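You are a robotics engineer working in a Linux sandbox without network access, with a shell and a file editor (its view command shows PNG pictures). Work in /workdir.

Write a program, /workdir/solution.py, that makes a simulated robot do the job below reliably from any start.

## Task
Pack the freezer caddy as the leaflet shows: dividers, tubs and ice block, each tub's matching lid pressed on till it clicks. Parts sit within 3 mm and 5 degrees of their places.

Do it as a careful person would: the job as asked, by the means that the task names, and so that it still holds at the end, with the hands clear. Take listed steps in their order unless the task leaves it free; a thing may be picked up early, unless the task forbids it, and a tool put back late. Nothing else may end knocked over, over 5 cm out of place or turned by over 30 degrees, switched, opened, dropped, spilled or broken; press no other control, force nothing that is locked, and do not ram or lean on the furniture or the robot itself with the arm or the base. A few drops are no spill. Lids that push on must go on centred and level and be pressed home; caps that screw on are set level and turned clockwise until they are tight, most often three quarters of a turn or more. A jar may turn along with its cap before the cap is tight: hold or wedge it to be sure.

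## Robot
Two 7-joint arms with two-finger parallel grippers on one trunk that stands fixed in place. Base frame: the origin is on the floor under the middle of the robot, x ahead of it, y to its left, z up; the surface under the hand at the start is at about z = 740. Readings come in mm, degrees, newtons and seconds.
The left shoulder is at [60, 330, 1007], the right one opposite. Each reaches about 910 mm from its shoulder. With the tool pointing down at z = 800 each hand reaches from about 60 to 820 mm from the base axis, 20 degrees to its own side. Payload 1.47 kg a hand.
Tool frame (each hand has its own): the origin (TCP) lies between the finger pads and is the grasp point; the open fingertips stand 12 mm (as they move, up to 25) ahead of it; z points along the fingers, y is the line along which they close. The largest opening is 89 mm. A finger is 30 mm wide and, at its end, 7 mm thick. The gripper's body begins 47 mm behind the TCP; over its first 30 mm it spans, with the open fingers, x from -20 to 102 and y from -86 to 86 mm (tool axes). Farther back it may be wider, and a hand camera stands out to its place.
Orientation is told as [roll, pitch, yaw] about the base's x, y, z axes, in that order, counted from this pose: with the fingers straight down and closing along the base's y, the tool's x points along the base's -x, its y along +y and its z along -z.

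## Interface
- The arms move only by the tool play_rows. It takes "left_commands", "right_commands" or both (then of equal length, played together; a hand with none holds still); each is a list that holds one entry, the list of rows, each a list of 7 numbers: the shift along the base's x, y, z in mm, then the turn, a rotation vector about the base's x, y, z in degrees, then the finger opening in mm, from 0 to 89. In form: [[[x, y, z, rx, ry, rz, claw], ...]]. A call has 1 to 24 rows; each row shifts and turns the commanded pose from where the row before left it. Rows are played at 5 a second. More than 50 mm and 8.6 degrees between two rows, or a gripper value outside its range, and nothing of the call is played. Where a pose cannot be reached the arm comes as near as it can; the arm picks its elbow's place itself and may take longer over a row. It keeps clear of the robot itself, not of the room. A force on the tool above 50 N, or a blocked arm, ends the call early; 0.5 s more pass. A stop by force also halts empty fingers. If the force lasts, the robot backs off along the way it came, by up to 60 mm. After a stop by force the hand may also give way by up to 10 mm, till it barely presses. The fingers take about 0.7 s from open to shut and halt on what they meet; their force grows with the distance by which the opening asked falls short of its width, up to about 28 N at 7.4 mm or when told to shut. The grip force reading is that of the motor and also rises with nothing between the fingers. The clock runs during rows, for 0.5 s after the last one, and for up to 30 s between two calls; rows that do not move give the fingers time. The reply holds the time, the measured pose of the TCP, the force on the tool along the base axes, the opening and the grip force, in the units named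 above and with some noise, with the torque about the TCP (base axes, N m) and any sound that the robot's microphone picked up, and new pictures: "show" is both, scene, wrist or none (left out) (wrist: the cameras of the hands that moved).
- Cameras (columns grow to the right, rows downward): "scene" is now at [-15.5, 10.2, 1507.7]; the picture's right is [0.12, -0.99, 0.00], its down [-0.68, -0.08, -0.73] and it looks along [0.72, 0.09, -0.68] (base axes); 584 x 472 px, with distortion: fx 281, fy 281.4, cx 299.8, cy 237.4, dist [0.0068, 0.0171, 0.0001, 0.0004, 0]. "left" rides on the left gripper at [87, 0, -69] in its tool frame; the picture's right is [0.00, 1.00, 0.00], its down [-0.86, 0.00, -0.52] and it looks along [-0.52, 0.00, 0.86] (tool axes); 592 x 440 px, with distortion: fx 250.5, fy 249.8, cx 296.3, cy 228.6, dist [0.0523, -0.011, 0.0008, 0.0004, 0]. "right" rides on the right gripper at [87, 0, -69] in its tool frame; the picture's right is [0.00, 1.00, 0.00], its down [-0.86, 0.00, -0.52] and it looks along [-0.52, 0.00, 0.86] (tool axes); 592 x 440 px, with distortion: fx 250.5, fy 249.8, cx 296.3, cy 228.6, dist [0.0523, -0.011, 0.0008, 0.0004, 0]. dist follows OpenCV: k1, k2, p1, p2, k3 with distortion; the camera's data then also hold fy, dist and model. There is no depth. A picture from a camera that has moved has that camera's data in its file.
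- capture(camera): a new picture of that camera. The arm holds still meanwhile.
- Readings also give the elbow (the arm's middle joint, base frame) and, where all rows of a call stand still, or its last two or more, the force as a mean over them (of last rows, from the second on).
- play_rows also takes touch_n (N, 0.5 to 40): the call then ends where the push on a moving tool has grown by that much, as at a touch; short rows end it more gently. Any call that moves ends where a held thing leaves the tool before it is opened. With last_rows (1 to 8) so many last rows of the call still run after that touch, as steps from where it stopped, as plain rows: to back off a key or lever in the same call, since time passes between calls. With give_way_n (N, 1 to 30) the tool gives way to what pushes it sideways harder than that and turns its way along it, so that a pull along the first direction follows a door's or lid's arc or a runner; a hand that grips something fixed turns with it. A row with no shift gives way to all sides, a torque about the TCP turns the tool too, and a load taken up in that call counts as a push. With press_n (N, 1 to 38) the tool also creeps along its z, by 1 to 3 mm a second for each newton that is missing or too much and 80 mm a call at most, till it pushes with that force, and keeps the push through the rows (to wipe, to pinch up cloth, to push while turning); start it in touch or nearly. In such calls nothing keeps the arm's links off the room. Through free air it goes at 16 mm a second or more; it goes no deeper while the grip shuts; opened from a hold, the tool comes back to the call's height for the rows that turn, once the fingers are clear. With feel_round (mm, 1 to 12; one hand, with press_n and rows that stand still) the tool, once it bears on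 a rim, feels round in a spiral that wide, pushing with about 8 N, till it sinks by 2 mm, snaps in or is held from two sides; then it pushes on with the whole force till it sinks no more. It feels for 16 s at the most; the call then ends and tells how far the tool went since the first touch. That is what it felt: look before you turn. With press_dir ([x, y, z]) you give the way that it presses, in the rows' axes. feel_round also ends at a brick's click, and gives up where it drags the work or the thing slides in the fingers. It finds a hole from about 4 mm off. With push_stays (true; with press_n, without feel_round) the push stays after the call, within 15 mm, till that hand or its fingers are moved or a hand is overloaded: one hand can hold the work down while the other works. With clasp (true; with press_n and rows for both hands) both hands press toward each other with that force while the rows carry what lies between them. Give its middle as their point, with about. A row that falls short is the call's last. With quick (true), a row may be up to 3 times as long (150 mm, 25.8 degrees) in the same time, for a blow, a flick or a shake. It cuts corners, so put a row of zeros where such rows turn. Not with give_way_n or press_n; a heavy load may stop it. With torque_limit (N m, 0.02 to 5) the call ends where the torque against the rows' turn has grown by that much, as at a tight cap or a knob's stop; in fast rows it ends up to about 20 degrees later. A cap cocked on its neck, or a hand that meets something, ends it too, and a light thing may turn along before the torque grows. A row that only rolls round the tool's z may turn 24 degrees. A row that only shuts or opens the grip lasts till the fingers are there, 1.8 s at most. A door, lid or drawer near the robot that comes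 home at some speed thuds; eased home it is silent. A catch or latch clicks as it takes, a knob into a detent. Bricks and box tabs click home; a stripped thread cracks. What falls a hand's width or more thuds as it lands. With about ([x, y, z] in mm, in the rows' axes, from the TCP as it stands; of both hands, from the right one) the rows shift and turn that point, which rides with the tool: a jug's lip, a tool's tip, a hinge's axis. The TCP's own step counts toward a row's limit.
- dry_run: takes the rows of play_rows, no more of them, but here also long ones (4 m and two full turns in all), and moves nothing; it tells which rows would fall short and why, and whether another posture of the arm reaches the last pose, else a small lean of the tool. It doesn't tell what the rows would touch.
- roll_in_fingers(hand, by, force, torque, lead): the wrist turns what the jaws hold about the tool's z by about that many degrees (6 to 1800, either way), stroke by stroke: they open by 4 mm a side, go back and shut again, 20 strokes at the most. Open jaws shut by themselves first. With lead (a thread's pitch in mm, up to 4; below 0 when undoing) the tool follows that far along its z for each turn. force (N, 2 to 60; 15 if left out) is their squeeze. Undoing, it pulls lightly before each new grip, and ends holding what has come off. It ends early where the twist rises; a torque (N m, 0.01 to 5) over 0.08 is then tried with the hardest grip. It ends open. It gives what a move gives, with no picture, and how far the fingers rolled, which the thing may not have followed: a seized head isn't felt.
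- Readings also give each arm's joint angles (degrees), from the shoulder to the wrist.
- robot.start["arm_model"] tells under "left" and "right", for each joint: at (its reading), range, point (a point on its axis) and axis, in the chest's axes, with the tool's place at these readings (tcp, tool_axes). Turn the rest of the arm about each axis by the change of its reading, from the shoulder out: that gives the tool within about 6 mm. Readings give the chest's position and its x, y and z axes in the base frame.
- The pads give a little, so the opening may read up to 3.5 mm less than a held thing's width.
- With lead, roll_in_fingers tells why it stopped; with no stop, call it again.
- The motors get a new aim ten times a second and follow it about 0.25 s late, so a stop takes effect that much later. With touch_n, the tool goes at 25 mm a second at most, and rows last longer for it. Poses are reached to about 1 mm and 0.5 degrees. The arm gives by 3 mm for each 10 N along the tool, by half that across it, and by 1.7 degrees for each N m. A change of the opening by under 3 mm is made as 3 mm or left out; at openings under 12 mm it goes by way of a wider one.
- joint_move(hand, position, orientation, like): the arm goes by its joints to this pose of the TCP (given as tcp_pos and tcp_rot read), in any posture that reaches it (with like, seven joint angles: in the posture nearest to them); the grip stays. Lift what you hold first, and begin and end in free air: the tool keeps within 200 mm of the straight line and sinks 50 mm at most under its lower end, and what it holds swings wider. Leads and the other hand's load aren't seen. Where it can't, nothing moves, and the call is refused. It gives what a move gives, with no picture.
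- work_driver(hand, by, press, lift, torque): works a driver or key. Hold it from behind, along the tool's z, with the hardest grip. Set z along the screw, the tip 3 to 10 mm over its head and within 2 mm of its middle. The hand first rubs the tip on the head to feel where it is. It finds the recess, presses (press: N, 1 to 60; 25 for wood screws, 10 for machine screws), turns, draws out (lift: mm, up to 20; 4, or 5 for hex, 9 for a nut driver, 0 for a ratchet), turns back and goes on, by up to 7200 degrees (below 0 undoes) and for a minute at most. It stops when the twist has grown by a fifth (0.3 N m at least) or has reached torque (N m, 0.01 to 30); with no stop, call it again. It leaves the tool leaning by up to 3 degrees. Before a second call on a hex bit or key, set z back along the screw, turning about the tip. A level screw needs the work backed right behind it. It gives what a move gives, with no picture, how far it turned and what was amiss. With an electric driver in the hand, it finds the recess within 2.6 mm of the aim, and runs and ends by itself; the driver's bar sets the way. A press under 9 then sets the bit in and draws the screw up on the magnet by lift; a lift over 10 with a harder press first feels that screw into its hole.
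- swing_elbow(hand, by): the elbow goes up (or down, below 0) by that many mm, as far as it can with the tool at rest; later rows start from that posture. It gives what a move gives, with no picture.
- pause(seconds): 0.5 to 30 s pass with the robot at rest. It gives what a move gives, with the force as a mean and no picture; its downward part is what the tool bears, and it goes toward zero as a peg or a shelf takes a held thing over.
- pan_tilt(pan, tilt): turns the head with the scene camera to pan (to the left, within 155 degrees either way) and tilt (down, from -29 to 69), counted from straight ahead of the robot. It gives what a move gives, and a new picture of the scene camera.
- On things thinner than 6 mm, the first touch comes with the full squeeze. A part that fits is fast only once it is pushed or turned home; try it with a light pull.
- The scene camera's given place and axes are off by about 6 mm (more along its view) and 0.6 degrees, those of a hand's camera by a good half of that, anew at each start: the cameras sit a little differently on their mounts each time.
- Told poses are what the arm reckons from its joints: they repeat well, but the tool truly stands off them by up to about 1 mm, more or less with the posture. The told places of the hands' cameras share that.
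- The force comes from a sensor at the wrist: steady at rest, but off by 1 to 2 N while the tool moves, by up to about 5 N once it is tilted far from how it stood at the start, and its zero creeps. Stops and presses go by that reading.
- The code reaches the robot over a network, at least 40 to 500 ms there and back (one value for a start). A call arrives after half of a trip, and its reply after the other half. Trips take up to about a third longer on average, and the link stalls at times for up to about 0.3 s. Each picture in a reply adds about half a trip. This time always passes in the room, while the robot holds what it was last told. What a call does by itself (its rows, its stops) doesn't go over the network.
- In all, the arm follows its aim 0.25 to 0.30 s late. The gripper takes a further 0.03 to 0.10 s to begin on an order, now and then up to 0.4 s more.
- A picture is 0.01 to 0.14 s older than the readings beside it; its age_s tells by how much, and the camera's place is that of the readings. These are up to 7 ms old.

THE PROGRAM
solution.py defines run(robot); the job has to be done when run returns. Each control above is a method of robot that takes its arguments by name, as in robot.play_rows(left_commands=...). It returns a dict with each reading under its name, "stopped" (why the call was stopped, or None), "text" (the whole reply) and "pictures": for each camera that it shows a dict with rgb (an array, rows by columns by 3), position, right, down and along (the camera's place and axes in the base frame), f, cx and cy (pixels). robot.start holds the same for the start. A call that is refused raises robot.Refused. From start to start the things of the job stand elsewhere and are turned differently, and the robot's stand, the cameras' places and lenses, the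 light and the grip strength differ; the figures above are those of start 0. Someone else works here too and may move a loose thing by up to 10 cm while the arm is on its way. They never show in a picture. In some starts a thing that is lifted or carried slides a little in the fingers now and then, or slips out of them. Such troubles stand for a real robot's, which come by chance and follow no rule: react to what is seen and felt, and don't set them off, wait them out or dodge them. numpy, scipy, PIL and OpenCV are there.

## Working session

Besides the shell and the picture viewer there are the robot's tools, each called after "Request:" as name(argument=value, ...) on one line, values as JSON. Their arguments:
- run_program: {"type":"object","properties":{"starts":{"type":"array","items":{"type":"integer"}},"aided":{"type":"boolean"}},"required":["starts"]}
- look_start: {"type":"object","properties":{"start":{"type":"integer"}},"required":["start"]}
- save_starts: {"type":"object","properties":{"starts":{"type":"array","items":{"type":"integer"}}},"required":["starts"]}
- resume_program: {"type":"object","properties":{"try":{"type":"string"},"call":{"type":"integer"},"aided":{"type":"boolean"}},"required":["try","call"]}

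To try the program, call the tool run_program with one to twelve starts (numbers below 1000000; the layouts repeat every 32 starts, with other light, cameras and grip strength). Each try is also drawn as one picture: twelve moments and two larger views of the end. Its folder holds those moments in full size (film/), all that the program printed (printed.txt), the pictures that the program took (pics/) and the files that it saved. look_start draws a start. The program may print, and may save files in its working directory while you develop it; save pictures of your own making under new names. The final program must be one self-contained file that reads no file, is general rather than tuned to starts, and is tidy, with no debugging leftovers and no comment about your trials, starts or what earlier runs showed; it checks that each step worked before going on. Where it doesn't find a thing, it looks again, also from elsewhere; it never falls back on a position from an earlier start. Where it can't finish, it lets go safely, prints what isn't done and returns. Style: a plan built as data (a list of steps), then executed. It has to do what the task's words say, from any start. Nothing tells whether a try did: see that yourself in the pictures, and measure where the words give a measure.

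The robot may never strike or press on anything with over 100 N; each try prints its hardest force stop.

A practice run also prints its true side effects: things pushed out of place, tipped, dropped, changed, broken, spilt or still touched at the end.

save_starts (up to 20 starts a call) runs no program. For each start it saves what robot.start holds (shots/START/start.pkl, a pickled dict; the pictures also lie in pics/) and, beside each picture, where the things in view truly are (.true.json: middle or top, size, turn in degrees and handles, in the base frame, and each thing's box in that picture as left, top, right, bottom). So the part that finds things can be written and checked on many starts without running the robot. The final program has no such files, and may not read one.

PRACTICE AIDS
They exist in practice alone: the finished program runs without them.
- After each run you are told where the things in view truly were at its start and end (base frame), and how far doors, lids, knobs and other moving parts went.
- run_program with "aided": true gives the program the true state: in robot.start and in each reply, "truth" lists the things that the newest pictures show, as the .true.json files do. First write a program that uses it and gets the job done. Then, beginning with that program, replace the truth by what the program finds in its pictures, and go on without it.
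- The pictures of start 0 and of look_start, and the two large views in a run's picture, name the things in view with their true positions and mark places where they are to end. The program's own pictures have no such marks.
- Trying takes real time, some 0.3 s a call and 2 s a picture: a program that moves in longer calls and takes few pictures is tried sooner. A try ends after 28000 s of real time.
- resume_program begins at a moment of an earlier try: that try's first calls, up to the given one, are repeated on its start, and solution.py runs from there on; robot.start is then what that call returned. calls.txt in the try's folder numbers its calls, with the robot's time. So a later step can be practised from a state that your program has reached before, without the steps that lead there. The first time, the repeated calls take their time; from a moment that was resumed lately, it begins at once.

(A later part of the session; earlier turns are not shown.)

Request:
run_program(starts=[0,5,8,13,21,24], aided=true)

```text
start 0: the program ran to its end; ended at 84 s after 47 calls; force stops 0; side effects: none; picture: runs/007_start0/film.png
truly, at the start (base frame, mm): freezer caddy middle [584.0, 62.0, 758.0], turned -89.0 degrees; long divider middle [785.0, 57.0, 762.0], turned -84.0 degrees; short divider middle [706.0, 127.0, 762.0], turned -84.0 degrees; short divider middle [721.0, -28.0, 762.0], turned -84.0 degrees; short divider middle [757.0, -25.0, 762.0], turned -84.0 degrees; frozen tomato tub middle [672.0, 365.0, 772.0], turned -90.0 degrees; frozen tomato tub middle [589.0, 456.0, 772.0], turned 0.0 degrees; frozen tomato tub middle [781.0, 257.0, 772.0], turned 4.0 degrees; frozen broth tub middle [579.0, 366.0, 772.0], turned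 -90.0 degrees; frozen spinach tub middle [671.0, 274.0, 772.0], turned -90.0 degrees; frozen spinach tub middle [768.0, 374.0, 772.0], turned 65.0 degrees; frozen broth tub middle [702.0, 469.0, 772.0], turned -119.0 degrees; ice block middle [566.0, 277.0, 776.0], turned -16.0 degrees; tub lid middle [741.0, -348.0, 750.0], turned -60.0 degrees; tub lid middle [734.0, -178.0, 750.0], turned 27.0 degrees; tub lid middle [745.0, -261.0, 750.0], turned -91.0 degrees
truly, at the end (base frame, mm): freezer caddy middle [584.0, 62.0, 758.0], turned -89.0 degrees; long divider middle [785.0, 57.0, 762.0], turned -84.0 degrees; short divider middle [706.0, 127.0, 762.0], turned -84.0 degrees; short divider middle [721.0, -28.0, 762.0], turned -84.0 degrees; short divider middle [757.0, -25.0, 762.0], turned -84.0 degrees; frozen tomato tub middle [672.0, 365.0, 772.0], turned -90.0 degrees; frozen tomato tub middle [589.0, 456.0, 772.0], turned 0.0 degrees; frozen tomato tub middle [781.0, 257.0, 772.0], turned 4.0 degrees; frozen broth tub middle [579.0, 366.0, 772.0], turned -90.0 degrees; frozen spinach tub middle [671.0, 274.0, 772.0], turned -90.0 degrees; frozen spinach tub middle [768.0, 374.0, 772.0], turned 65.0 degrees; frozen broth tub middle [702.0, 469.0, 772.0], turned -119.0 degrees; ice block middle [566.0, 277.0, 776.0], turned -16.0 degrees; tub lid middle [741.0, -348.0, 750.0], turned -60.0 degrees; tub lid middle [734.0, -178.0, 750.0], turned 27.0 degrees; tub lid middle [745.0, -261.0, 750.0], turned -91.0 degrees
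[0] [64.0, -26.0, -45.1, 113.7, -18.1, 85.5, -156.6] -173.47921899206574 [87.0, -19.4, -52.0, 113.0, -15.5, 79.5, -140.4] 153.81882522807734
[17] left [-1.26  1.83 -7.88  0.02  0.03  0.09] [0.98 0.99 1.04]
[19] survey [53.0, 28.7, -55.1, 97.8, 57.3, 74.9, -109.7] -75.99170645290565
[21] survey [34.1, 31.1, -57.7, 94.7, 54.5, 86.9, -125.3] -91.69485164896139
[23] survey [9.8, 40.7, -53.9, 78.5, 54.7, 99.2, -135.3] -104.6832283695407
[40] right [-4.61 -0.62  0.43  0.28  0.14 -0.19] [1.   0.99 1.01]
[42] survey [140.6, -39.1, -112.6, 100.0, -7.9, 51.4, -66.9] 71.96406104967713
[44] survey [117.6, -39.8, -107.6, 101.2, -7.3, 62.0, -82.4] 87.34362449635984
[46] survey [111.5, -44.5, -112.3, 89.1, -10.1, 75.1, -94.0] 100.64969962126224

..........

start 5: the program ran to its end; ended at 104 s after 48 calls; force stops 0; side effects: none; picture: runs/007_start5/film.png
truly, at the start (base frame, mm): freezer caddy middle [585.0, 1.0, 758.0], turned -92.0 degrees; long divider middle [792.0, 1.0, 762.0], turned -94.0 degrees; short divider middle [725.0, 84.0, 762.0], turned -94.0 degrees; short divider middle [715.0, -72.0, 762.0], turned -94.0 degrees; short divider middle [751.0, -74.0, 762.0], turned -94.0 degrees; frozen tomato tub middle [663.0, 313.0, 772.0], turned -90.0 degrees; frozen tomato tub middle [571.0, 404.0, 772.0], turned -90.0 degrees; frozen tomato tub middle [778.0, 230.0, 772.0], turned 44.0 degrees; frozen broth tub middle [570.0, 313.0, 772.0], turned -90.0 degrees; frozen spinach tub middle [663.0, 222.0, 772.0], turned -90.0 degrees; frozen spinach tub middle [762.0, 318.0, 772.0], turned -19.0 degrees; frozen broth tub middle [754.0, 394.0, 772.0], turned 4.0 degrees; ice block middle [567.0, 235.0, 776.0], turned 21.0 degrees; tub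 lid middle [555.0, -403.0, 750.0], turned -90.0 degrees; tub lid middle [648.0, -222.0, 750.0], turned -90.0 degrees; tub lid middle [738.0, -265.0, 750.0], turned 1.0 degrees
truly, at the end (base frame, mm): freezer caddy middle [585.0, 1.0, 758.0], turned -92.0 degrees; long divider middle [792.0, 1.0, 762.0], turned -94.0 degrees; short divider middle [725.0, 84.0, 762.0], turned -94.0 degrees; short divider middle [715.0, -72.0, 762.0], turned -94.0 degrees; short divider middle [751.0, -74.0, 762.0], turned -94.0 degrees; frozen tomato tub middle [663.0, 313.0, 772.0], turned -90.0 degrees; frozen tomato tub middle [571.0, 404.0, 772.0], turned -90.0 degrees; frozen tomato tub middle [778.0, 230.0, 772.0], turned 44.0 degrees; frozen broth tub middle [570.0, 313.0, 772.0], turned -90.0 degrees; frozen spinach tub middle [663.0, 222.0, 772.0], turned -90.0 degrees; frozen spinach tub middle [762.0, 318.0, 772.0], turned -19.0 degrees; frozen broth tub middle [754.0, 394.0, 772.0], turned 4.0 degrees; ice block middle [567.0, 235.0, 776.0], turned 21.0 degrees; tub lid middle [555.0, -403.0, 750.0], turned -90.0 degrees; tub lid middle [648.0, -222.0, 750.0], turned -90.0 degrees; tub lid middle [738.0, -265.0, 750.0], turned 1.0 degrees
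[0] [-48.1, -35.8, 2.9, 128.4, 1.7, 87.3, 134.2] 136.0627003388296 [74.0, -9.7, -54.6, 119.2, -8.4, 66.6, -156.7] 163.53786728973586
[18] left [-4.38  4.2  -9.55 -0.03  0.36 -0.  ] [1.08 0.99 0.93]
[20] survey [49.8, 26.9, -50.6, 97.8, 54.9, 73.3, -109.0] -76.22440367845024
[22] survey [31.6, 29.7, -54.2, 94.6, 52.6, 85.6, -124.7] -92.03397538842819
[24] survey [8.3, 39.8, -51.3, 78.4, 53.1, 98.2, -134.7] -104.97484489095439
[41] right [ 0.71  2.99 -8.93 -0.26 -0.48  0.46] [1.07 0.98 0.95]
[43] survey [56.0, 30.3, -53.5, 95.3, 58.2, 73.2, -105.0] 71.71273149030185
[45] survey [40.5, 29.2, -57.7, 97.0, 54.5, 83.1, -120.9] 87.19592269289456
[47] survey [18.2, 36.9, -55.4, 85.2, 54.3, 95.2, -132.6] 100.55963695640605

..........

start 8: the program ran to its end; ended at 82 s after 47 calls; force stops 0; side effects: none; picture: runs/007_start8/film.png
truly, at the start (base frame, mm): freezer caddy middle [523.0, 9.0, 758.0], turned 107.0 degrees; long divider middle [788.0, -10.0, 762.0], turned -95.0 degrees; short divider middle [723.0, 74.0, 762.0], turned -95.0 degrees; short divider middle [710.0, -82.0, 762.0], turned -95.0 degrees; short divider middle [746.0, -84.0, 762.0], turned -95.0 degrees; frozen tomato tub middle [685.0, 337.0, 772.0], turned 113.0 degrees; frozen tomato tub middle [576.0, 440.0, 772.0], turned -90.0 degrees; frozen tomato tub middle [786.0, 303.0, 772.0], turned 29.0 degrees; frozen broth tub middle [576.0, 349.0, 772.0], turned -90.0 degrees; frozen spinach tub middle [668.0, 258.0, 772.0], turned -90.0 degrees; frozen spinach tub middle [777.0, 421.0, 772.0], turned -40.0 degrees; frozen broth tub middle [672.0, 456.0, 772.0], turned -93.0 degrees; ice block middle [556.0, 279.0, 776.0], turned 1.0 degrees; tub lid middle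 [570.0, -413.0, 750.0], turned -5.0 degrees; tub lid middle [651.0, -232.0, 750.0], turned -94.0 degrees; tub lid middle [737.0, -329.0, 750.0], turned -94.0 degrees
truly, at the end (base frame, mm): freezer caddy middle [523.0, 9.0, 758.0], turned 107.0 degrees; long divider middle [788.0, -10.0, 762.0], turned -95.0 degrees; short divider middle [723.0, 74.0, 762.0], turned -95.0 degrees; short divider middle [710.0, -82.0, 762.0], turned -95.0 degrees; short divider middle [746.0, -84.0, 762.0], turned -95.0 degrees; frozen tomato tub middle [685.0, 337.0, 772.0], turned 113.0 degrees; frozen tomato tub middle [576.0, 440.0, 772.0], turned -90.0 degrees; frozen tomato tub middle [786.0, 303.0, 772.0], turned 29.0 degrees; frozen broth tub middle [576.0, 349.0, 772.0], turned -90.0 degrees; frozen spinach tub middle [668.0, 258.0, 772.0], turned -90.0 degrees; frozen spinach tub middle [777.0, 421.0, 772.0], turned -40.0 degrees; frozen broth tub middle [672.0, 456.0, 772.0], turned -93.0 degrees; ice block middle [556.0, 279.0, 776.0], turned 1.0 degrees; tub lid middle [570.0, -413.0, 750.0], turned -5.0 degrees; tub lid middle [651.0, -232.0, 750.0], turned -94.0 degrees; tub lid middle [737.0, -329.0, 750.0], turned -94.0 degrees
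[0] [92.5, -27.5, -68.7, 120.5, -27.0, 72.1, -144.9] -166.90509408460844 [-50.5, 42.5, 83.5, 94.1, -42.6, 82.5, -142.6] 170.30901168778263
[17] left [ 1.12  1.6   1.32 -0.13  0.41 -0.02] [1.11 0.97 0.92]
[19] survey [131.4, -41.6, -107.0, 101.7, -12.3, 54.6, -67.9] -76.0495584873346
[21] survey [113.1, -44.0, -105.6, 98.3, -11.7, 66.5, -83.9] -91.91463968863854
[23] survey [110.0, -50.3, -110.8, 82.0, -15.3, 80.8, -95.3] -104.9295295654299
[40] right [-0.79 -0.42  0.32  0.08 -0.25 -0.59] [1.04 0.99 0.97]
[42] survey [-45.0, 53.5, 80.8, 99.0, -29.6, 56.2, -53.3] 72.03582755199767
[44] survey [-66.3, 56.2, 85.6, 100.1, -28.2, 67.1, -68.5] 87.22748864379741
[46] survey [-73.5, 59.6, 83.6, 88.3, -28.6, 79.9, -82.2] 100.54538583112259

..........

start 13: the program ran to its end; ended at 91 s after 48 calls; force stops 0; side effects: none; picture: runs/007_start13/film.png
truly, at the start (base frame, mm): freezer caddy middle [560.0, 170.0, 758.0], turned -98.0 degrees; long divider middle [796.0, 150.0, 762.0], turned -90.0 degrees; short divider middle [724.0, 228.0, 762.0], turned -90.0 degrees; short divider middle [724.0, 72.0, 762.0], turned -90.0 degrees; short divider middle [760.0, 72.0, 762.0], turned -90.0 degrees; frozen tomato tub middle [654.0, 499.0, 772.0], turned -88.0 degrees; frozen tomato tub middle [558.0, 586.0, 772.0], turned -88.0 degrees; frozen tomato tub middle [696.0, 411.0, 772.0], turned -70.0 degrees; frozen broth tub middle [561.0, 495.0, 772.0], turned -88.0 degrees; frozen spinach tub middle [743.0, 506.0, 772.0], turned -27.0 degrees; frozen spinach tub middle [743.0, 594.0, 772.0], turned -88.0 degrees; frozen broth tub middle [651.0, 590.0, 772.0], turned -88.0 degrees; ice block middle [593.0, 420.0, 776.0], turned 66.0 degrees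; tub lid middle [532.0, -235.0, 750.0], turned 37.0 degrees; tub lid middle [724.0, -74.0, 750.0], turned 11.0 degrees; tub lid middle [727.0, -155.0, 750.0], turned -91.0 degrees
truly, at the end (base frame, mm): freezer caddy middle [560.0, 170.0, 758.0], turned -98.0 degrees; long divider middle [796.0, 150.0, 762.0], turned -90.0 degrees; short divider middle [724.0, 228.0, 762.0], turned -90.0 degrees; short divider middle [724.0, 72.0, 762.0], turned -90.0 degrees; short divider middle [760.0, 72.0, 762.0], turned -90.0 degrees; frozen tomato tub middle [654.0, 499.0, 772.0], turned -88.0 degrees; frozen tomato tub middle [558.0, 586.0, 772.0], turned -88.0 degrees; frozen tomato tub middle [696.0, 411.0, 772.0], turned -70.0 degrees; frozen broth tub middle [561.0, 495.0, 772.0], turned -88.0 degrees; frozen spinach tub middle [743.0, 506.0, 772.0], turned -27.0 degrees; frozen spinach tub middle [743.0, 594.0, 772.0], turned -88.0 degrees; frozen broth tub middle [651.0, 590.0, 772.0], turned -88.0 degrees; ice block middle [593.0, 420.0, 776.0], turned 66.0 degrees; tub lid middle [532.0, -235.0, 750.0], turned 37.0 degrees; tub lid middle [724.0, -74.0, 750.0], turned 11.0 degrees; tub lid middle [727.0, -155.0, 750.0], turned -91.0 degrees
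[0] [-40.2, -15.9, -18.4, 112.5, -5.0, 82.7, 122.8] 118.20698674751867 [29.3, 0.9, 5.1, 105.2, -0.1, 73.9, -145.6] 145.61708399852307
[18] left [ 1.73 -2.83 -4.47 -0.09 -0.01  0.07] [1.05 0.98 0.97]
[20] survey [52.2, 27.9, -54.0, 98.0, 56.4, 74.4, -109.9] -76.43788294305591
[22] survey [33.4, 30.8, -56.9, 94.6, 54.0, 86.7, -124.9] -91.49136891003428
[24] survey [9.9, 41.2, -54.7, 78.1, 55.2, 99.9, -135.2] -104.50373627017689
[41] right [ 0.89 -1.11  1.89  0.2   0.58 -0.08] [1.1  0.99 0.92]
[43] survey [33.3, 21.9, -22.9, 97.0, 43.8, 63.3, -98.6] 72.01595156955966
[45] survey [17.6, 20.0, -27.2, 98.6, 41.8, 73.8, -114.2] 87.24921188984575
[47] survey [3.3, 28.6, -31.8, 86.8, 42.1, 86.6, -126.6] 100.51718341706561

..........

start 21: the program ran to its end; ended at 107 s after 48 calls; force stops 0; side effects: none; picture: runs/007_start21/film.png
truly, at the start (base frame, mm): freezer caddy middle [530.0, 89.0, 758.0], turned 27.0 degrees; long divider middle [796.0, 100.0, 762.0], turned -90.0 degrees; short divider middle [724.0, 178.0, 762.0], turned -90.0 degrees; short divider middle [724.0, 22.0, 762.0], turned -90.0 degrees; short divider middle [760.0, 22.0, 762.0], turned -90.0 degrees; frozen tomato tub middle [654.0, 430.0, 772.0], turned -90.0 degrees; frozen tomato tub middle [564.0, 537.0, 772.0], turned -69.0 degrees; frozen tomato tub middle [762.0, 360.0, 772.0], turned -20.0 degrees; frozen broth tub middle [547.0, 419.0, 772.0], turned 37.0 degrees; frozen spinach tub middle [653.0, 339.0, 772.0], turned -90.0 degrees; frozen spinach tub middle [771.0, 471.0, 772.0], turned -42.0 degrees; frozen broth tub middle [682.0, 533.0, 772.0], turned 115.0 degrees; ice block middle [560.0, 339.0, 776.0], turned -90.0 degrees; tub lid middle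 [553.0, -335.0, 750.0], turned -88.0 degrees; tub lid middle [640.0, -151.0, 750.0], turned -88.0 degrees; tub lid middle [749.0, -204.0, 750.0], turned 62.0 degrees
truly, at the end (base frame, mm): freezer caddy middle [530.0, 89.0, 758.0], turned 27.0 degrees; long divider middle [796.0, 100.0, 762.0], turned -90.0 degrees; short divider middle [724.0, 178.0, 762.0], turned -90.0 degrees; short divider middle [724.0, 22.0, 762.0], turned -90.0 degrees; short divider middle [760.0, 22.0, 762.0], turned -90.0 degrees; frozen tomato tub middle [654.0, 430.0, 772.0], turned -90.0 degrees; frozen tomato tub middle [564.0, 537.0, 772.0], turned -69.0 degrees; frozen tomato tub middle [762.0, 360.0, 772.0], turned -20.0 degrees; frozen broth tub middle [547.0, 419.0, 772.0], turned 37.0 degrees; frozen spinach tub middle [653.0, 339.0, 772.0], turned -90.0 degrees; frozen spinach tub middle [771.0, 471.0, 772.0], turned -42.0 degrees; frozen broth tub middle [682.0, 533.0, 772.0], turned 115.0 degrees; ice block middle [560.0, 339.0, 776.0], turned -90.0 degrees; tub lid middle [553.0, -335.0, 750.0], turned -88.0 degrees; tub lid middle [640.0, -151.0, 750.0], turned -88.0 degrees; tub lid middle [749.0, -204.0, 750.0], turned 62.0 degrees
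[0] [-34.0, -16.0, -16.3, 116.3, -4.5, 79.1, 131.1] 126.96146093907277 [45.3, -14.8, -7.1, 116.9, -1.8, 77.8, -141.2] 142.79814577322156
[18] left [ 0.44 -0.66 -4.2   0.06 -0.02 -0.03] [1.03 0.98 1.  ]
[20] survey [52.8, 28.7, -55.1, 97.7, 57.1, 75.1, -109.7] -75.95864443163453
[22] survey [33.7, 31.3, -57.5, 94.3, 54.4, 87.2, -125.3] -91.81981032967303
[24] survey [10.1, 41.4, -54.9, 78.1, 55.3, 100.0, -135.6] -104.86339263211232
[41] right [ 6.26  1.31 -0.48 -0.15  0.01  0.12] [1.19 0.95 0.86]
[43] survey [43.0, 23.9, -35.1, 96.8, 49.2, 66.2, -101.6] 72.24069966273117
[45] survey [28.6, 22.9, -40.8, 98.0, 46.6, 77.0, -116.8] 87.19530183358808
[47] survey [10.9, 31.5, -42.7, 86.3, 47.0, 89.8, -129.0] 100.39806786414977

..........

start 24: the program ran to its end; ended at 96 s after 47 calls; force stops 0; side effects: none; picture: runs/007_start24/film.png
truly, at the start (base frame, mm): freezer caddy middle [480.0, 39.0, 758.0], turned 0.0 degrees; long divider middle [730.0, 112.0, 762.0], turned -89.0 degrees; short divider middle [656.0, 188.0, 762.0], turned -89.0 degrees; short divider middle [660.0, 32.0, 762.0], turned -89.0 degrees; short divider middle [696.0, 33.0, 762.0], turned -89.0 degrees; frozen tomato tub middle [617.0, 364.0, 772.0], turned 81.0 degrees; frozen tomato tub middle [525.0, 502.0, 772.0], turned 129.0 degrees; frozen tomato tub middle [722.0, 330.0, 772.0], turned 115.0 degrees; frozen broth tub middle [528.0, 425.0, 772.0], turned -89.0 degrees; frozen spinach tub middle [701.0, 440.0, 772.0], turned -127.0 degrees; frozen spinach tub middle [712.0, 520.0, 772.0], turned -89.0 degrees; frozen broth tub middle [619.0, 518.0, 772.0], turned -89.0 degrees; ice block middle [530.0, 334.0, 776.0], turned -89.0 degrees; tub lid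 middle [599.0, -139.0, 750.0], turned -39.0 degrees; tub lid middle [709.0, -153.0, 750.0], turned -80.0 degrees; tub lid middle [693.0, -275.0, 750.0], turned 85.0 degrees
truly, at the end (base frame, mm): freezer caddy middle [480.0, 39.0, 758.0], turned 0.0 degrees; long divider middle [730.0, 112.0, 762.0], turned -89.0 degrees; short divider middle [656.0, 188.0, 762.0], turned -89.0 degrees; short divider middle [660.0, 32.0, 762.0], turned -89.0 degrees; short divider middle [696.0, 33.0, 762.0], turned -89.0 degrees; frozen tomato tub middle [617.0, 364.0, 772.0], turned 81.0 degrees; frozen tomato tub middle [525.0, 502.0, 772.0], turned 129.0 degrees; frozen tomato tub middle [722.0, 330.0, 772.0], turned 115.0 degrees; frozen broth tub middle [528.0, 425.0, 772.0], turned -89.0 degrees; frozen spinach tub middle [701.0, 440.0, 772.0], turned -127.0 degrees; frozen spinach tub middle [712.0, 520.0, 772.0], turned -89.0 degrees; frozen broth tub middle [619.0, 518.0, 772.0], turned -89.0 degrees; ice block middle [530.0, 334.0, 776.0], turned -89.0 degrees; tub lid middle [599.0, -139.0, 750.0], turned -39.0 degrees; tub lid middle [709.0, -153.0, 750.0], turned -80.0 degrees; tub lid middle [693.0, -275.0, 750.0], turned 85.0 degrees
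[0] [67.1, -41.1, -37.6, 124.8, -23.6, 89.8, -143.1] -168.38752768891248 [29.0, -4.9, 0.9, 115.0, 0.1, 69.9, -150.1] 150.00483102254395
[17] left [-4.68  0.09  0.97 -0.05  0.04 -0.63] [1.03 0.99 0.98]
[19] survey [135.5, -34.7, -114.5, 101.9, -1.6, 53.7, -75.1] -76.18063693973738
[21] survey [117.8, -35.4, -114.9, 98.6, -0.9, 65.6, -91.4] -91.96859277868225
[23] survey [114.1, -44.0, -120.0, 82.2, -6.8, 79.8, -100.5] -104.81698943406622
[40] right [ 2.61 -1.13  6.35 -0.22  0.15 -0.05] [1.02 1.   0.98]
[42] survey [33.9, 22.0, -23.8, 97.1, 44.4, 63.5, -98.9] 72.005282012174
[44] survey [18.5, 20.1, -28.0, 98.6, 41.8, 74.0, -114.5] 87.44158968740862
[46] survey [3.8, 28.6, -32.3, 86.9, 42.0, 86.7, -126.9] 100.75427275340331

..........
```

```bash
cd /workdir && ls && wc -l src/*.py && cat src/a_geometry.py
```

```text
base0.py
build.py
cal0.py
exp1.py
fix0.pkl
kin.py
pics
prog.py
runs
shots
solution.py
src
start0
t1.py
t2.py
t3.py
t4.py
tools.py
view
vis0.py
  121 src/a_geometry.py
  254 src/b_vision.py
  150 src/d_arm.py
   28 src/shim.py
  553 total
"""Packs the freezer caddy as its leaflet shows: dividers, tubs, lids and ice block.

Lengths are in mm, angles in degrees and forces in N.
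"""
import itertools
from dataclasses import dataclass

import cv2
import numpy as np
from scipy.optimize import least_squares
from scipy.spatial.transform import Rotation

# ---------------------------------------------------------------- geometry

X, Y, Z = np.eye(3)
FINGERS_DOWN = np.diag([-1.0, 1.0, -1.0])
CAMERA_IN_TOOL = np.array([87.0, 0.0, -69.0])
CAMERA_TILT = 31.0              # tilt of the tool at which its camera looks straight down
TABLE = 740.0
FLOOR = TABLE + 4.0             # inside the trays, the rack and the caddy
CLEAR = TABLE + 78.0            # above everything that stands on the table


class Trouble(Exception):
    """A step did not go as it should."""


def turn(vector):
    """The matrix of a rotation vector."""
    return cv2.Rodrigues(np.radians(np.asarray(vector, float)))[0]


def turn_vector(matrix):
    return Rotation.from_matrix(matrix).as_rotvec(degrees=True)


def unit(v):
    return v / np.maximum(np.linalg.norm(v, axis=-1, keepdims=True), 1e-9)


def wrap(angle, period=360.0):
    return (angle + period / 2) % period - period / 2


def heading(v):
    return float(np.degrees(np.arctan2(v[1], v[0])))


def flat_distance(a, b):
    return float(np.hypot(a[0] - b[0], a[1] - b[1]))


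class Pose:
    """A frame: its origin p and its axes, the columns of R."""

    def __init__(self, p=(0, 0, 0), R=np.eye(3)):
        self.p, self.R = np.array(p, float), np.array(R, float)

    def __matmul__(self, other):
        return Pose(self.world(other.p), self.R @ other.R)

    def inverse(self):
        return Pose(-self.p @ self.R, self.R.T)

    def world(self, points):
        return np.asarray(points, float) @ self.R.T + self.p

    def local(self, points):
        return (np.asarray(points, float) - self.p) @ self.R

    def shifted(self, by):
        return Pose(self.p + by, self.R)

    def nudged(self, x):
        """Shifted by x[:3] and turned by x[3:], both in its own axes."""
        return self @ Pose(x[:3], turn(x[3:]))

    @property
    def yaw(self):
        return heading(self.R[:, 0])


def upright(p, yaw=0.0):
    return Pose(p, turn(Z * yaw))


def tool_axes(yaw, tilt=0.0):
    """Fingers down, turned by yaw, with the camera's side raised by tilt."""
    return turn(Z * yaw) @ turn(Y * tilt) @ FINGERS_DOWN


def camera_over(point, yaw, tilt=CAMERA_TILT):
    """The tool pose that brings the hand's camera to this point."""
    R = tool_axes(yaw, tilt)
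    return Pose(point - R @ CAMERA_IN_TOOL, R)


def fingertip(gap):
    """How far the fingertips stand ahead of the TCP; they ride on 55 mm links."""
    return float(np.sqrt(55.0 ** 2 - (gap / 2 - 9.0) ** 2) - 29.75)


def corners(xs, ys, zs):
    return np.array(list(itertools.product(xs, ys, zs)), float)


def circle(radius, z=0.0, count=24):
    a = np.arange(count) * 2 * np.pi / count
    return np.c_[radius * np.cos(a), radius * np.sin(a), np.full(count, float(z))]


def gripper_hulls(gap):
    """Convex pieces of the gripper, in the tool frame."""
    tip, half = fingertip(gap), gap / 2
    finger = [corners((-15, 15), (half, half + 7), (tip, tip - 39)),
              corners((-9, 9), (half, half + 13), (tip - 7, tip - 40)),
              np.r_[corners((-15, 15), (half + 3, half + 18), (tip - 37,)),
                    corners((-15, 15), (14, half + 48), (tip - 72,))]]
    return finger + [hull * (1, -1, 1) for hull in finger] + [corners((-24, 24), (-50, 50), (-43, -80))]
```

```bash
cd /workdir && cat src/b_vision.py
```

```text
# ---------------------------------------------------------------- pictures

HUES = {"red": (5, 17), "yellow": (42, 13), "green": (103, 34), "teal": (184, 19), "blue": (215, 13)}


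class View:
    """A picture of a hand's camera, with the camera's corrected place."""

    def __init__(self, picture, tool, gap, mount=np.zeros(6), white=np.ones(3)):
        self.rgb = picture["rgb"].astype(np.float32) / np.float32(white)
        self.K = np.array([[picture["f"], 0, picture["cx"]],
                           [0, picture.get("fy", picture["f"]), picture["cy"]], [0, 0, 1.0]])
        self.dist = np.array(picture.get("dist", np.zeros(5)), float)
        u, _, vt = np.linalg.svd(np.c_[picture["right"], picture["down"], picture["along"]])
        self.told = Pose(picture["position"], u @ vt)
        self.tool, self.gap = tool, gap
        self.maps = {}
        self.remount(mount)

    def remount(self, mount):
        self.camera = self.told.nudged(mount)
        self.free = np.zeros(self.rgb.shape[:2], np.uint8)
        self.free[3:-3, 3:-3] = 1
        self.free = self.without([self.tool.world(hull) for hull in gripper_hulls(self.gap)])

    def without(self, hulls):
        """The mask of usable pixels, less those that the convex hulls cover."""
        covered = np.zeros_like(self.free)
        for hull in hulls:
            cv2.fillConvexPoly(covered, cv2.convexHull(np.int32(np.round(self.project(hull)))), 1)
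        return self.free & (1 - cv2.dilate(covered, np.ones((7, 7), np.uint8)))

    def project(self, points):
        q = self.camera.local(points)
        xy = q[..., :2] / np.maximum(q[..., 2:], 1e-3)
        k1, k2, p1, p2, k3 = self.dist
        r = np.minimum((xy * xy).sum(-1), 3.0)
        x, y = np.clip(xy[..., 0], -20, 20), np.clip(xy[..., 1], -20, 20)
        gain = 1 + r * (k1 + r * (k2 + r * k3))
        return np.stack([self.K[0, 0] * (x * gain + 2 * p1 * x * y + p2 * (r + 2 * x * x)) + self.K[0, 2],
                         self.K[1, 1] * (y * gain + 2 * p2 * x * y + p1 * (r + 2 * y * y)) + self.K[1, 2]], -1)

    def channel(self, name):
        """A map in which things of that colour stand out; "white" is brightness."""
        if name not in self.maps:
            r, g, b = cv2.split(cv2.GaussianBlur(self.rgb, (0, 0), 0.7))
            self.maps[name] = {"red": lambda: r - (g + b) / 2, "yellow": lambda: (r + g) / 2 - b,
                               "green": lambda: 1.5 * (g - 0.35 * r - 0.65 * b),
                               "teal": lambda: np.minimum(g, b) - r, "blue": lambda: b - (r + g) / 2,
                               "white": lambda: 80 * np.log((r + g + b) / 3 + 20)}[name]()
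        return self.maps[name]

    def coloured(self, name):
        """How surely each pixel has that colour, from 0 to 1."""
        if "hsv" not in self.maps:
            self.maps["hsv"] = cv2.cvtColor(cv2.GaussianBlur(self.rgb, (0, 0), 1.0), cv2.COLOR_RGB2HSV)
        hue, saturation, value = cv2.split(self.maps["hsv"])
        middle, width = HUES[name]
        least = {"green": 0.17, "teal": 0.2}.get(name, 0.3)
        return (np.clip((width - np.abs(wrap(hue - middle))) / 4 + 0.5, 0, 1)
                * np.clip((saturation * value / (value + 5) - least) / 0.15, 0, 1)).astype(np.float32)


def sample(image, pixels):
    pixels = np.asarray(pixels, np.float32)
    if pixels.ndim == 2:
        return sample(image, pixels[None])[0]
    return cv2.remap(image, pixels[..., 0], pixels[..., 1], cv2.INTER_LINEAR)


class Grid:
    """A level raster, on which pictures are laid out as seen from above."""

    def __init__(self, middle, reach, step):
        self.step, self.low = step, np.asarray(middle[:2], float) - reach
        line = np.arange(0, 2 * reach, step)
        self.xy = self.low + np.stack(np.meshgrid(line, line), -1)

    def lay(self, view, image, z):
        """The image on the plane at height z, and where on that plane the view sees."""
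        pixels = view.project(np.dstack([self.xy, np.full(self.xy.shape[:2], z)]))
        return sample(image, pixels), sample(view.free, pixels) > 0

    def point(self, column, row, z):
        return np.r_[self.low + self.step * np.array([column, row]), z]


# ---------------------------------------------------------------- camera mounts

def texture_matches(views, half=14, search=10):
    """Pairs of views with the rays in which both see the same patches of the table."""
    grid = Grid(np.mean([view.tool.p for view in views], 0), 280, 1.2)
    layers = []
    for view in views:
        layer, seen = grid.lay(view, view.channel("white"), TABLE)
        inner = cv2.erode(np.uint8(seen), np.ones((2 * (half + search) + 1,) * 2, np.uint8), borderValue=0)
        layers.append((cv2.GaussianBlur(layer, (0, 0), 1.0) - cv2.GaussianBlur(layer, (0, 0), 6), inner > 0))
    matches, wide = [], half + search
    for a, b in itertools.combinations(range(len(views)), 2):
        pairs = []
        for i, j in 20 * np.argwhere((layers[a][1] & layers[b][1])[::20, ::20]):
            patch = layers[a][0][i - half:i + half + 1, j - half:j + half + 1]
            if patch.std() < 0.5:
                continue
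            score = cv2.matchTemplate(layers[b][0][i - wide:i + wide + 1, j - wide:j + wide + 1],
                                      patch, cv2.TM_CCOEFF_NORMED)
            _, best, _, (column, row) = cv2.minMaxLoc(score)
            if best < 0.8 or not 0 < min(column, row) <= max(column, row) < 2 * search:
                continue
            w = score[row - 1:row + 2, column - 1:column + 2]
            cross = (w[0, 0] + w[2, 2] - w[0, 2] - w[2, 0]) / 4
            bend = np.array([[w[1, 0] - 2 * best + w[1, 2], cross], [cross, w[0, 1] - 2 * best + w[2, 1]]])
            if np.linalg.eigvalsh(bend)[1] < -0.02:
                fine = np.linalg.solve(bend, [(w[1, 0] - w[1, 2]) / 2, (w[0, 1] - w[2, 1]) / 2])
                pairs.append((grid.point(j, i, TABLE),
                              grid.point(j + column - search + fine[0], i + row - search + fine[1], TABLE)))
        if pairs:
            here, there = np.array(pairs).transpose(1, 0, 2)
            matches.append((a, b, views[a].camera.local(here), views[b].camera.local(there)))
    return matches


def find_mount(views):
    """How the camera truly sits on the hand: the correction with which all views agree on the table."""
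    def on_table(camera, rays):
        d = rays @ camera.R.T
        return camera.p[:2] + d[:, :2] * (TABLE - camera.p[2]) / d[:, 2:]

    def misses(x):
        cameras = [view.told.nudged(x) for view in views]
        return np.concatenate([(on_table(cameras[a], here) - on_table(cameras[b], there)).ravel()
                               for a, b, here, there in matches] + [x / (8, 8, 12, 1, 1, 1)])

    mount = np.zeros(6)
    for scale in (1.5, 0.5):
        matches = texture_matches(views)
        if len(matches) < len(views):
            return None
        mount = least_squares(misses, mount, loss="cauchy", f_scale=scale).x
        for view in views:
            view.remount(mount)
    return mount if np.median(np.abs(misses(mount))) < 0.7 else None


# ---------------------------------------------------------------- outlines

@dataclass
class Edges:
    """Points on a thing's rounded edges, each between two faces with the normals side and top."""
    points: np.ndarray
    along: np.ndarray
    side: np.ndarray
    top: np.ndarray
    rounding: float
    colour: str
    least: float = 1.5          # the faintest step in the colour that counts, for each pixel

    def outline(self, eye):
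        """The points that are on the outline as seen from eye, and their outward normals."""
        out = unit(np.cross(self.along, eye - self.points))
        out *= np.sign((out * (self.side + self.top)).sum(1))[:, None]
        on = ((out * self.side).sum(1) >= 0) & ((out * self.top).sum(1) >= -0.02)
        inner = self.points - self.rounding * (self.side + self.top)
        return (inner + self.rounding * out)[on], self.along[on], out[on]


def box_edges(size, rounding, colour, pitch, margin=4.0, top_only=False):
    """The edges of a box that stands on the origin."""
    half, rows = np.array(size) / 2, []
    for k, (i, j) in enumerate(((1, 2), (0, 2), (0, 1))):
        reach = max(half[k] - margin, 0.0)
        for t, si, sj in itertools.product(np.linspace(-reach, reach, int(2 * reach / pitch) + 1), (-1, 1), (-1, 1)):
            if not top_only or (j == 2 and sj > 0):
                along, side, top = np.eye(3)[k], si * np.eye(3)[i], sj * np.eye(3)[j]
                rows.append((t * along + (side + top) * half + Z * half[2], along, side, top))
    return Edges(*np.array(rows).transpose(1, 0, 2), rounding, colour)


def ring_edges(radius, levels, rounding, colour, count=64):
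    """Level circles round the origin; each level is (z, 1 for a top edge, -1 for a foot, 0 for a bare disc)."""
    side = np.tile(circle(1, 0, count), (len(levels), 1))
    z, facing = np.repeat(np.array(levels, float), count, 0).T
    return Edges(radius * side + np.outer(z, Z), np.cross(Z, side), side, np.outer(facing, Z), rounding, colour)


@dataclass
class Fit:
    pose: Pose
    support: float              # the share of the outline in sight that lies on an edge
    count: int                  # the number of points on an edge
    doubt: np.ndarray           # how far the pose may be off, in its own axes


def edge_points(view, free, edges, pose, reach):
    """Searches the picture across the outline; gives the edges found and the number of points in sight."""
    points, along, out = edges.outline(pose.local(view.camera.p))
    if not len(points):
        return None, 0
    pixels = view.project(pose.world(points))
    tangent = unit(view.project(pose.world(points + 0.2 * along)) - pixels)
    normal = tangent[:, ::-1] * (1, -1)
    scale = ((view.project(pose.world(points + 0.2 * out)) - pixels) * normal).sum(1) / 0.2
    normal *= np.sign(scale)[:, None]
    seen = sample(free, pixels) > 0
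    if not seen.any():
        return None, 0
    points, pixels, tangent, normal = points[seen], pixels[seen], tangent[seen], normal[seen]
    span = max(reach * np.median(np.abs(scale[seen])), 2.0)
    steps = np.arange(-np.ceil(span) - 1, np.ceil(span) + 1.1, 0.5)
    line = pixels[:, None] + normal[:, None] * steps[:, None]
    profile = sum(sample(view.channel(edges.colour), line + k * tangent[:, None]) for k in (-1.5, 0, 1.5)) / 3
    fall = (profile[:, :-4] - profile[:, 4:]) / 2 * (sample(free, line)[:, 2:-2] > 0)
    steps, rows = steps[2:-2], np.arange(len(points))
    best = np.clip((fall * np.exp(-0.5 * (steps / span) ** 2)).argmax(1), 1, len(steps) - 2)
    for _ in range(3):
        best = np.clip(best + np.argmax([fall[rows, best + k] for k in (-1, 0, 1)], 0) - 1, 1, len(steps) - 2)
    before, peak, after = (fall[rows, best + k] for k in (-1, 0, 1))
    good = (peak > max(edges.least, 0.2 * np.percentile(peak, 75))) & (peak >= before) & (peak >= after)
    offset = steps[best] + 0.25 * (before - after) / np.minimum(before - 2 * peak + after, -1e-6)
    return (view, points[good], (pixels + normal * offset[:, None])[good], normal[good]), len(points)


def fit_outline(views, shape, guess, freedom, reaches=(6, 3, 1.5), hiding=()):
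    """Moves a shape (a list of Edges) from the guess till its outline lies on the edges in the views.

    freedom tells how far the guess may be off along and about its own axes; hiding lists hulls in front.
    """
    freedom = np.array(freedom, float)
    basis = np.diag(freedom)[:, freedom > 0]
    masks = [view.without(hiding) for view in views]

    def misses(x):
        pose = guess.nudged(basis @ x)
        return np.concatenate([((view.project(pose.world(points)) - pixels) * normal).sum(1)
                               for view, points, pixels, normal in found])

    x = np.zeros(basis.shape[1])
    for reach in reaches:
        results = [edge_points(view, mask, edges, guess.nudged(basis @ x), reach)
                   for view, mask in zip(views, masks) for edges in shape]
        found = [result for result, count in results if count and len(result[1])]
        if sum(len(result[1]) for result in found) < 8:
            return Fit(guess, 0.0, 0, freedom)
        for _ in range(5):
            miss = misses(x)
            slope = np.array([misses(x + 1e-3 * e) - miss for e in np.eye(len(x))]).T / 1e-3
            weight = 1 / (1 + (miss / max(0.5, 1.5 * np.median(np.abs(miss)))) ** 2)
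            stiffness = slope.T @ (slope * weight[:, None]) + np.eye(len(x))
            x = x - np.linalg.solve(stiffness, slope.T @ (weight * miss) + x)
    count = int((np.abs(misses(x)) < 1.2).sum())
    doubt = np.sqrt(np.diag(basis @ np.linalg.inv(stiffness) @ basis.T))
    return Fit(guess.nudged(basis @ x), count / sum(n for _, n in results), count, doubt)
```

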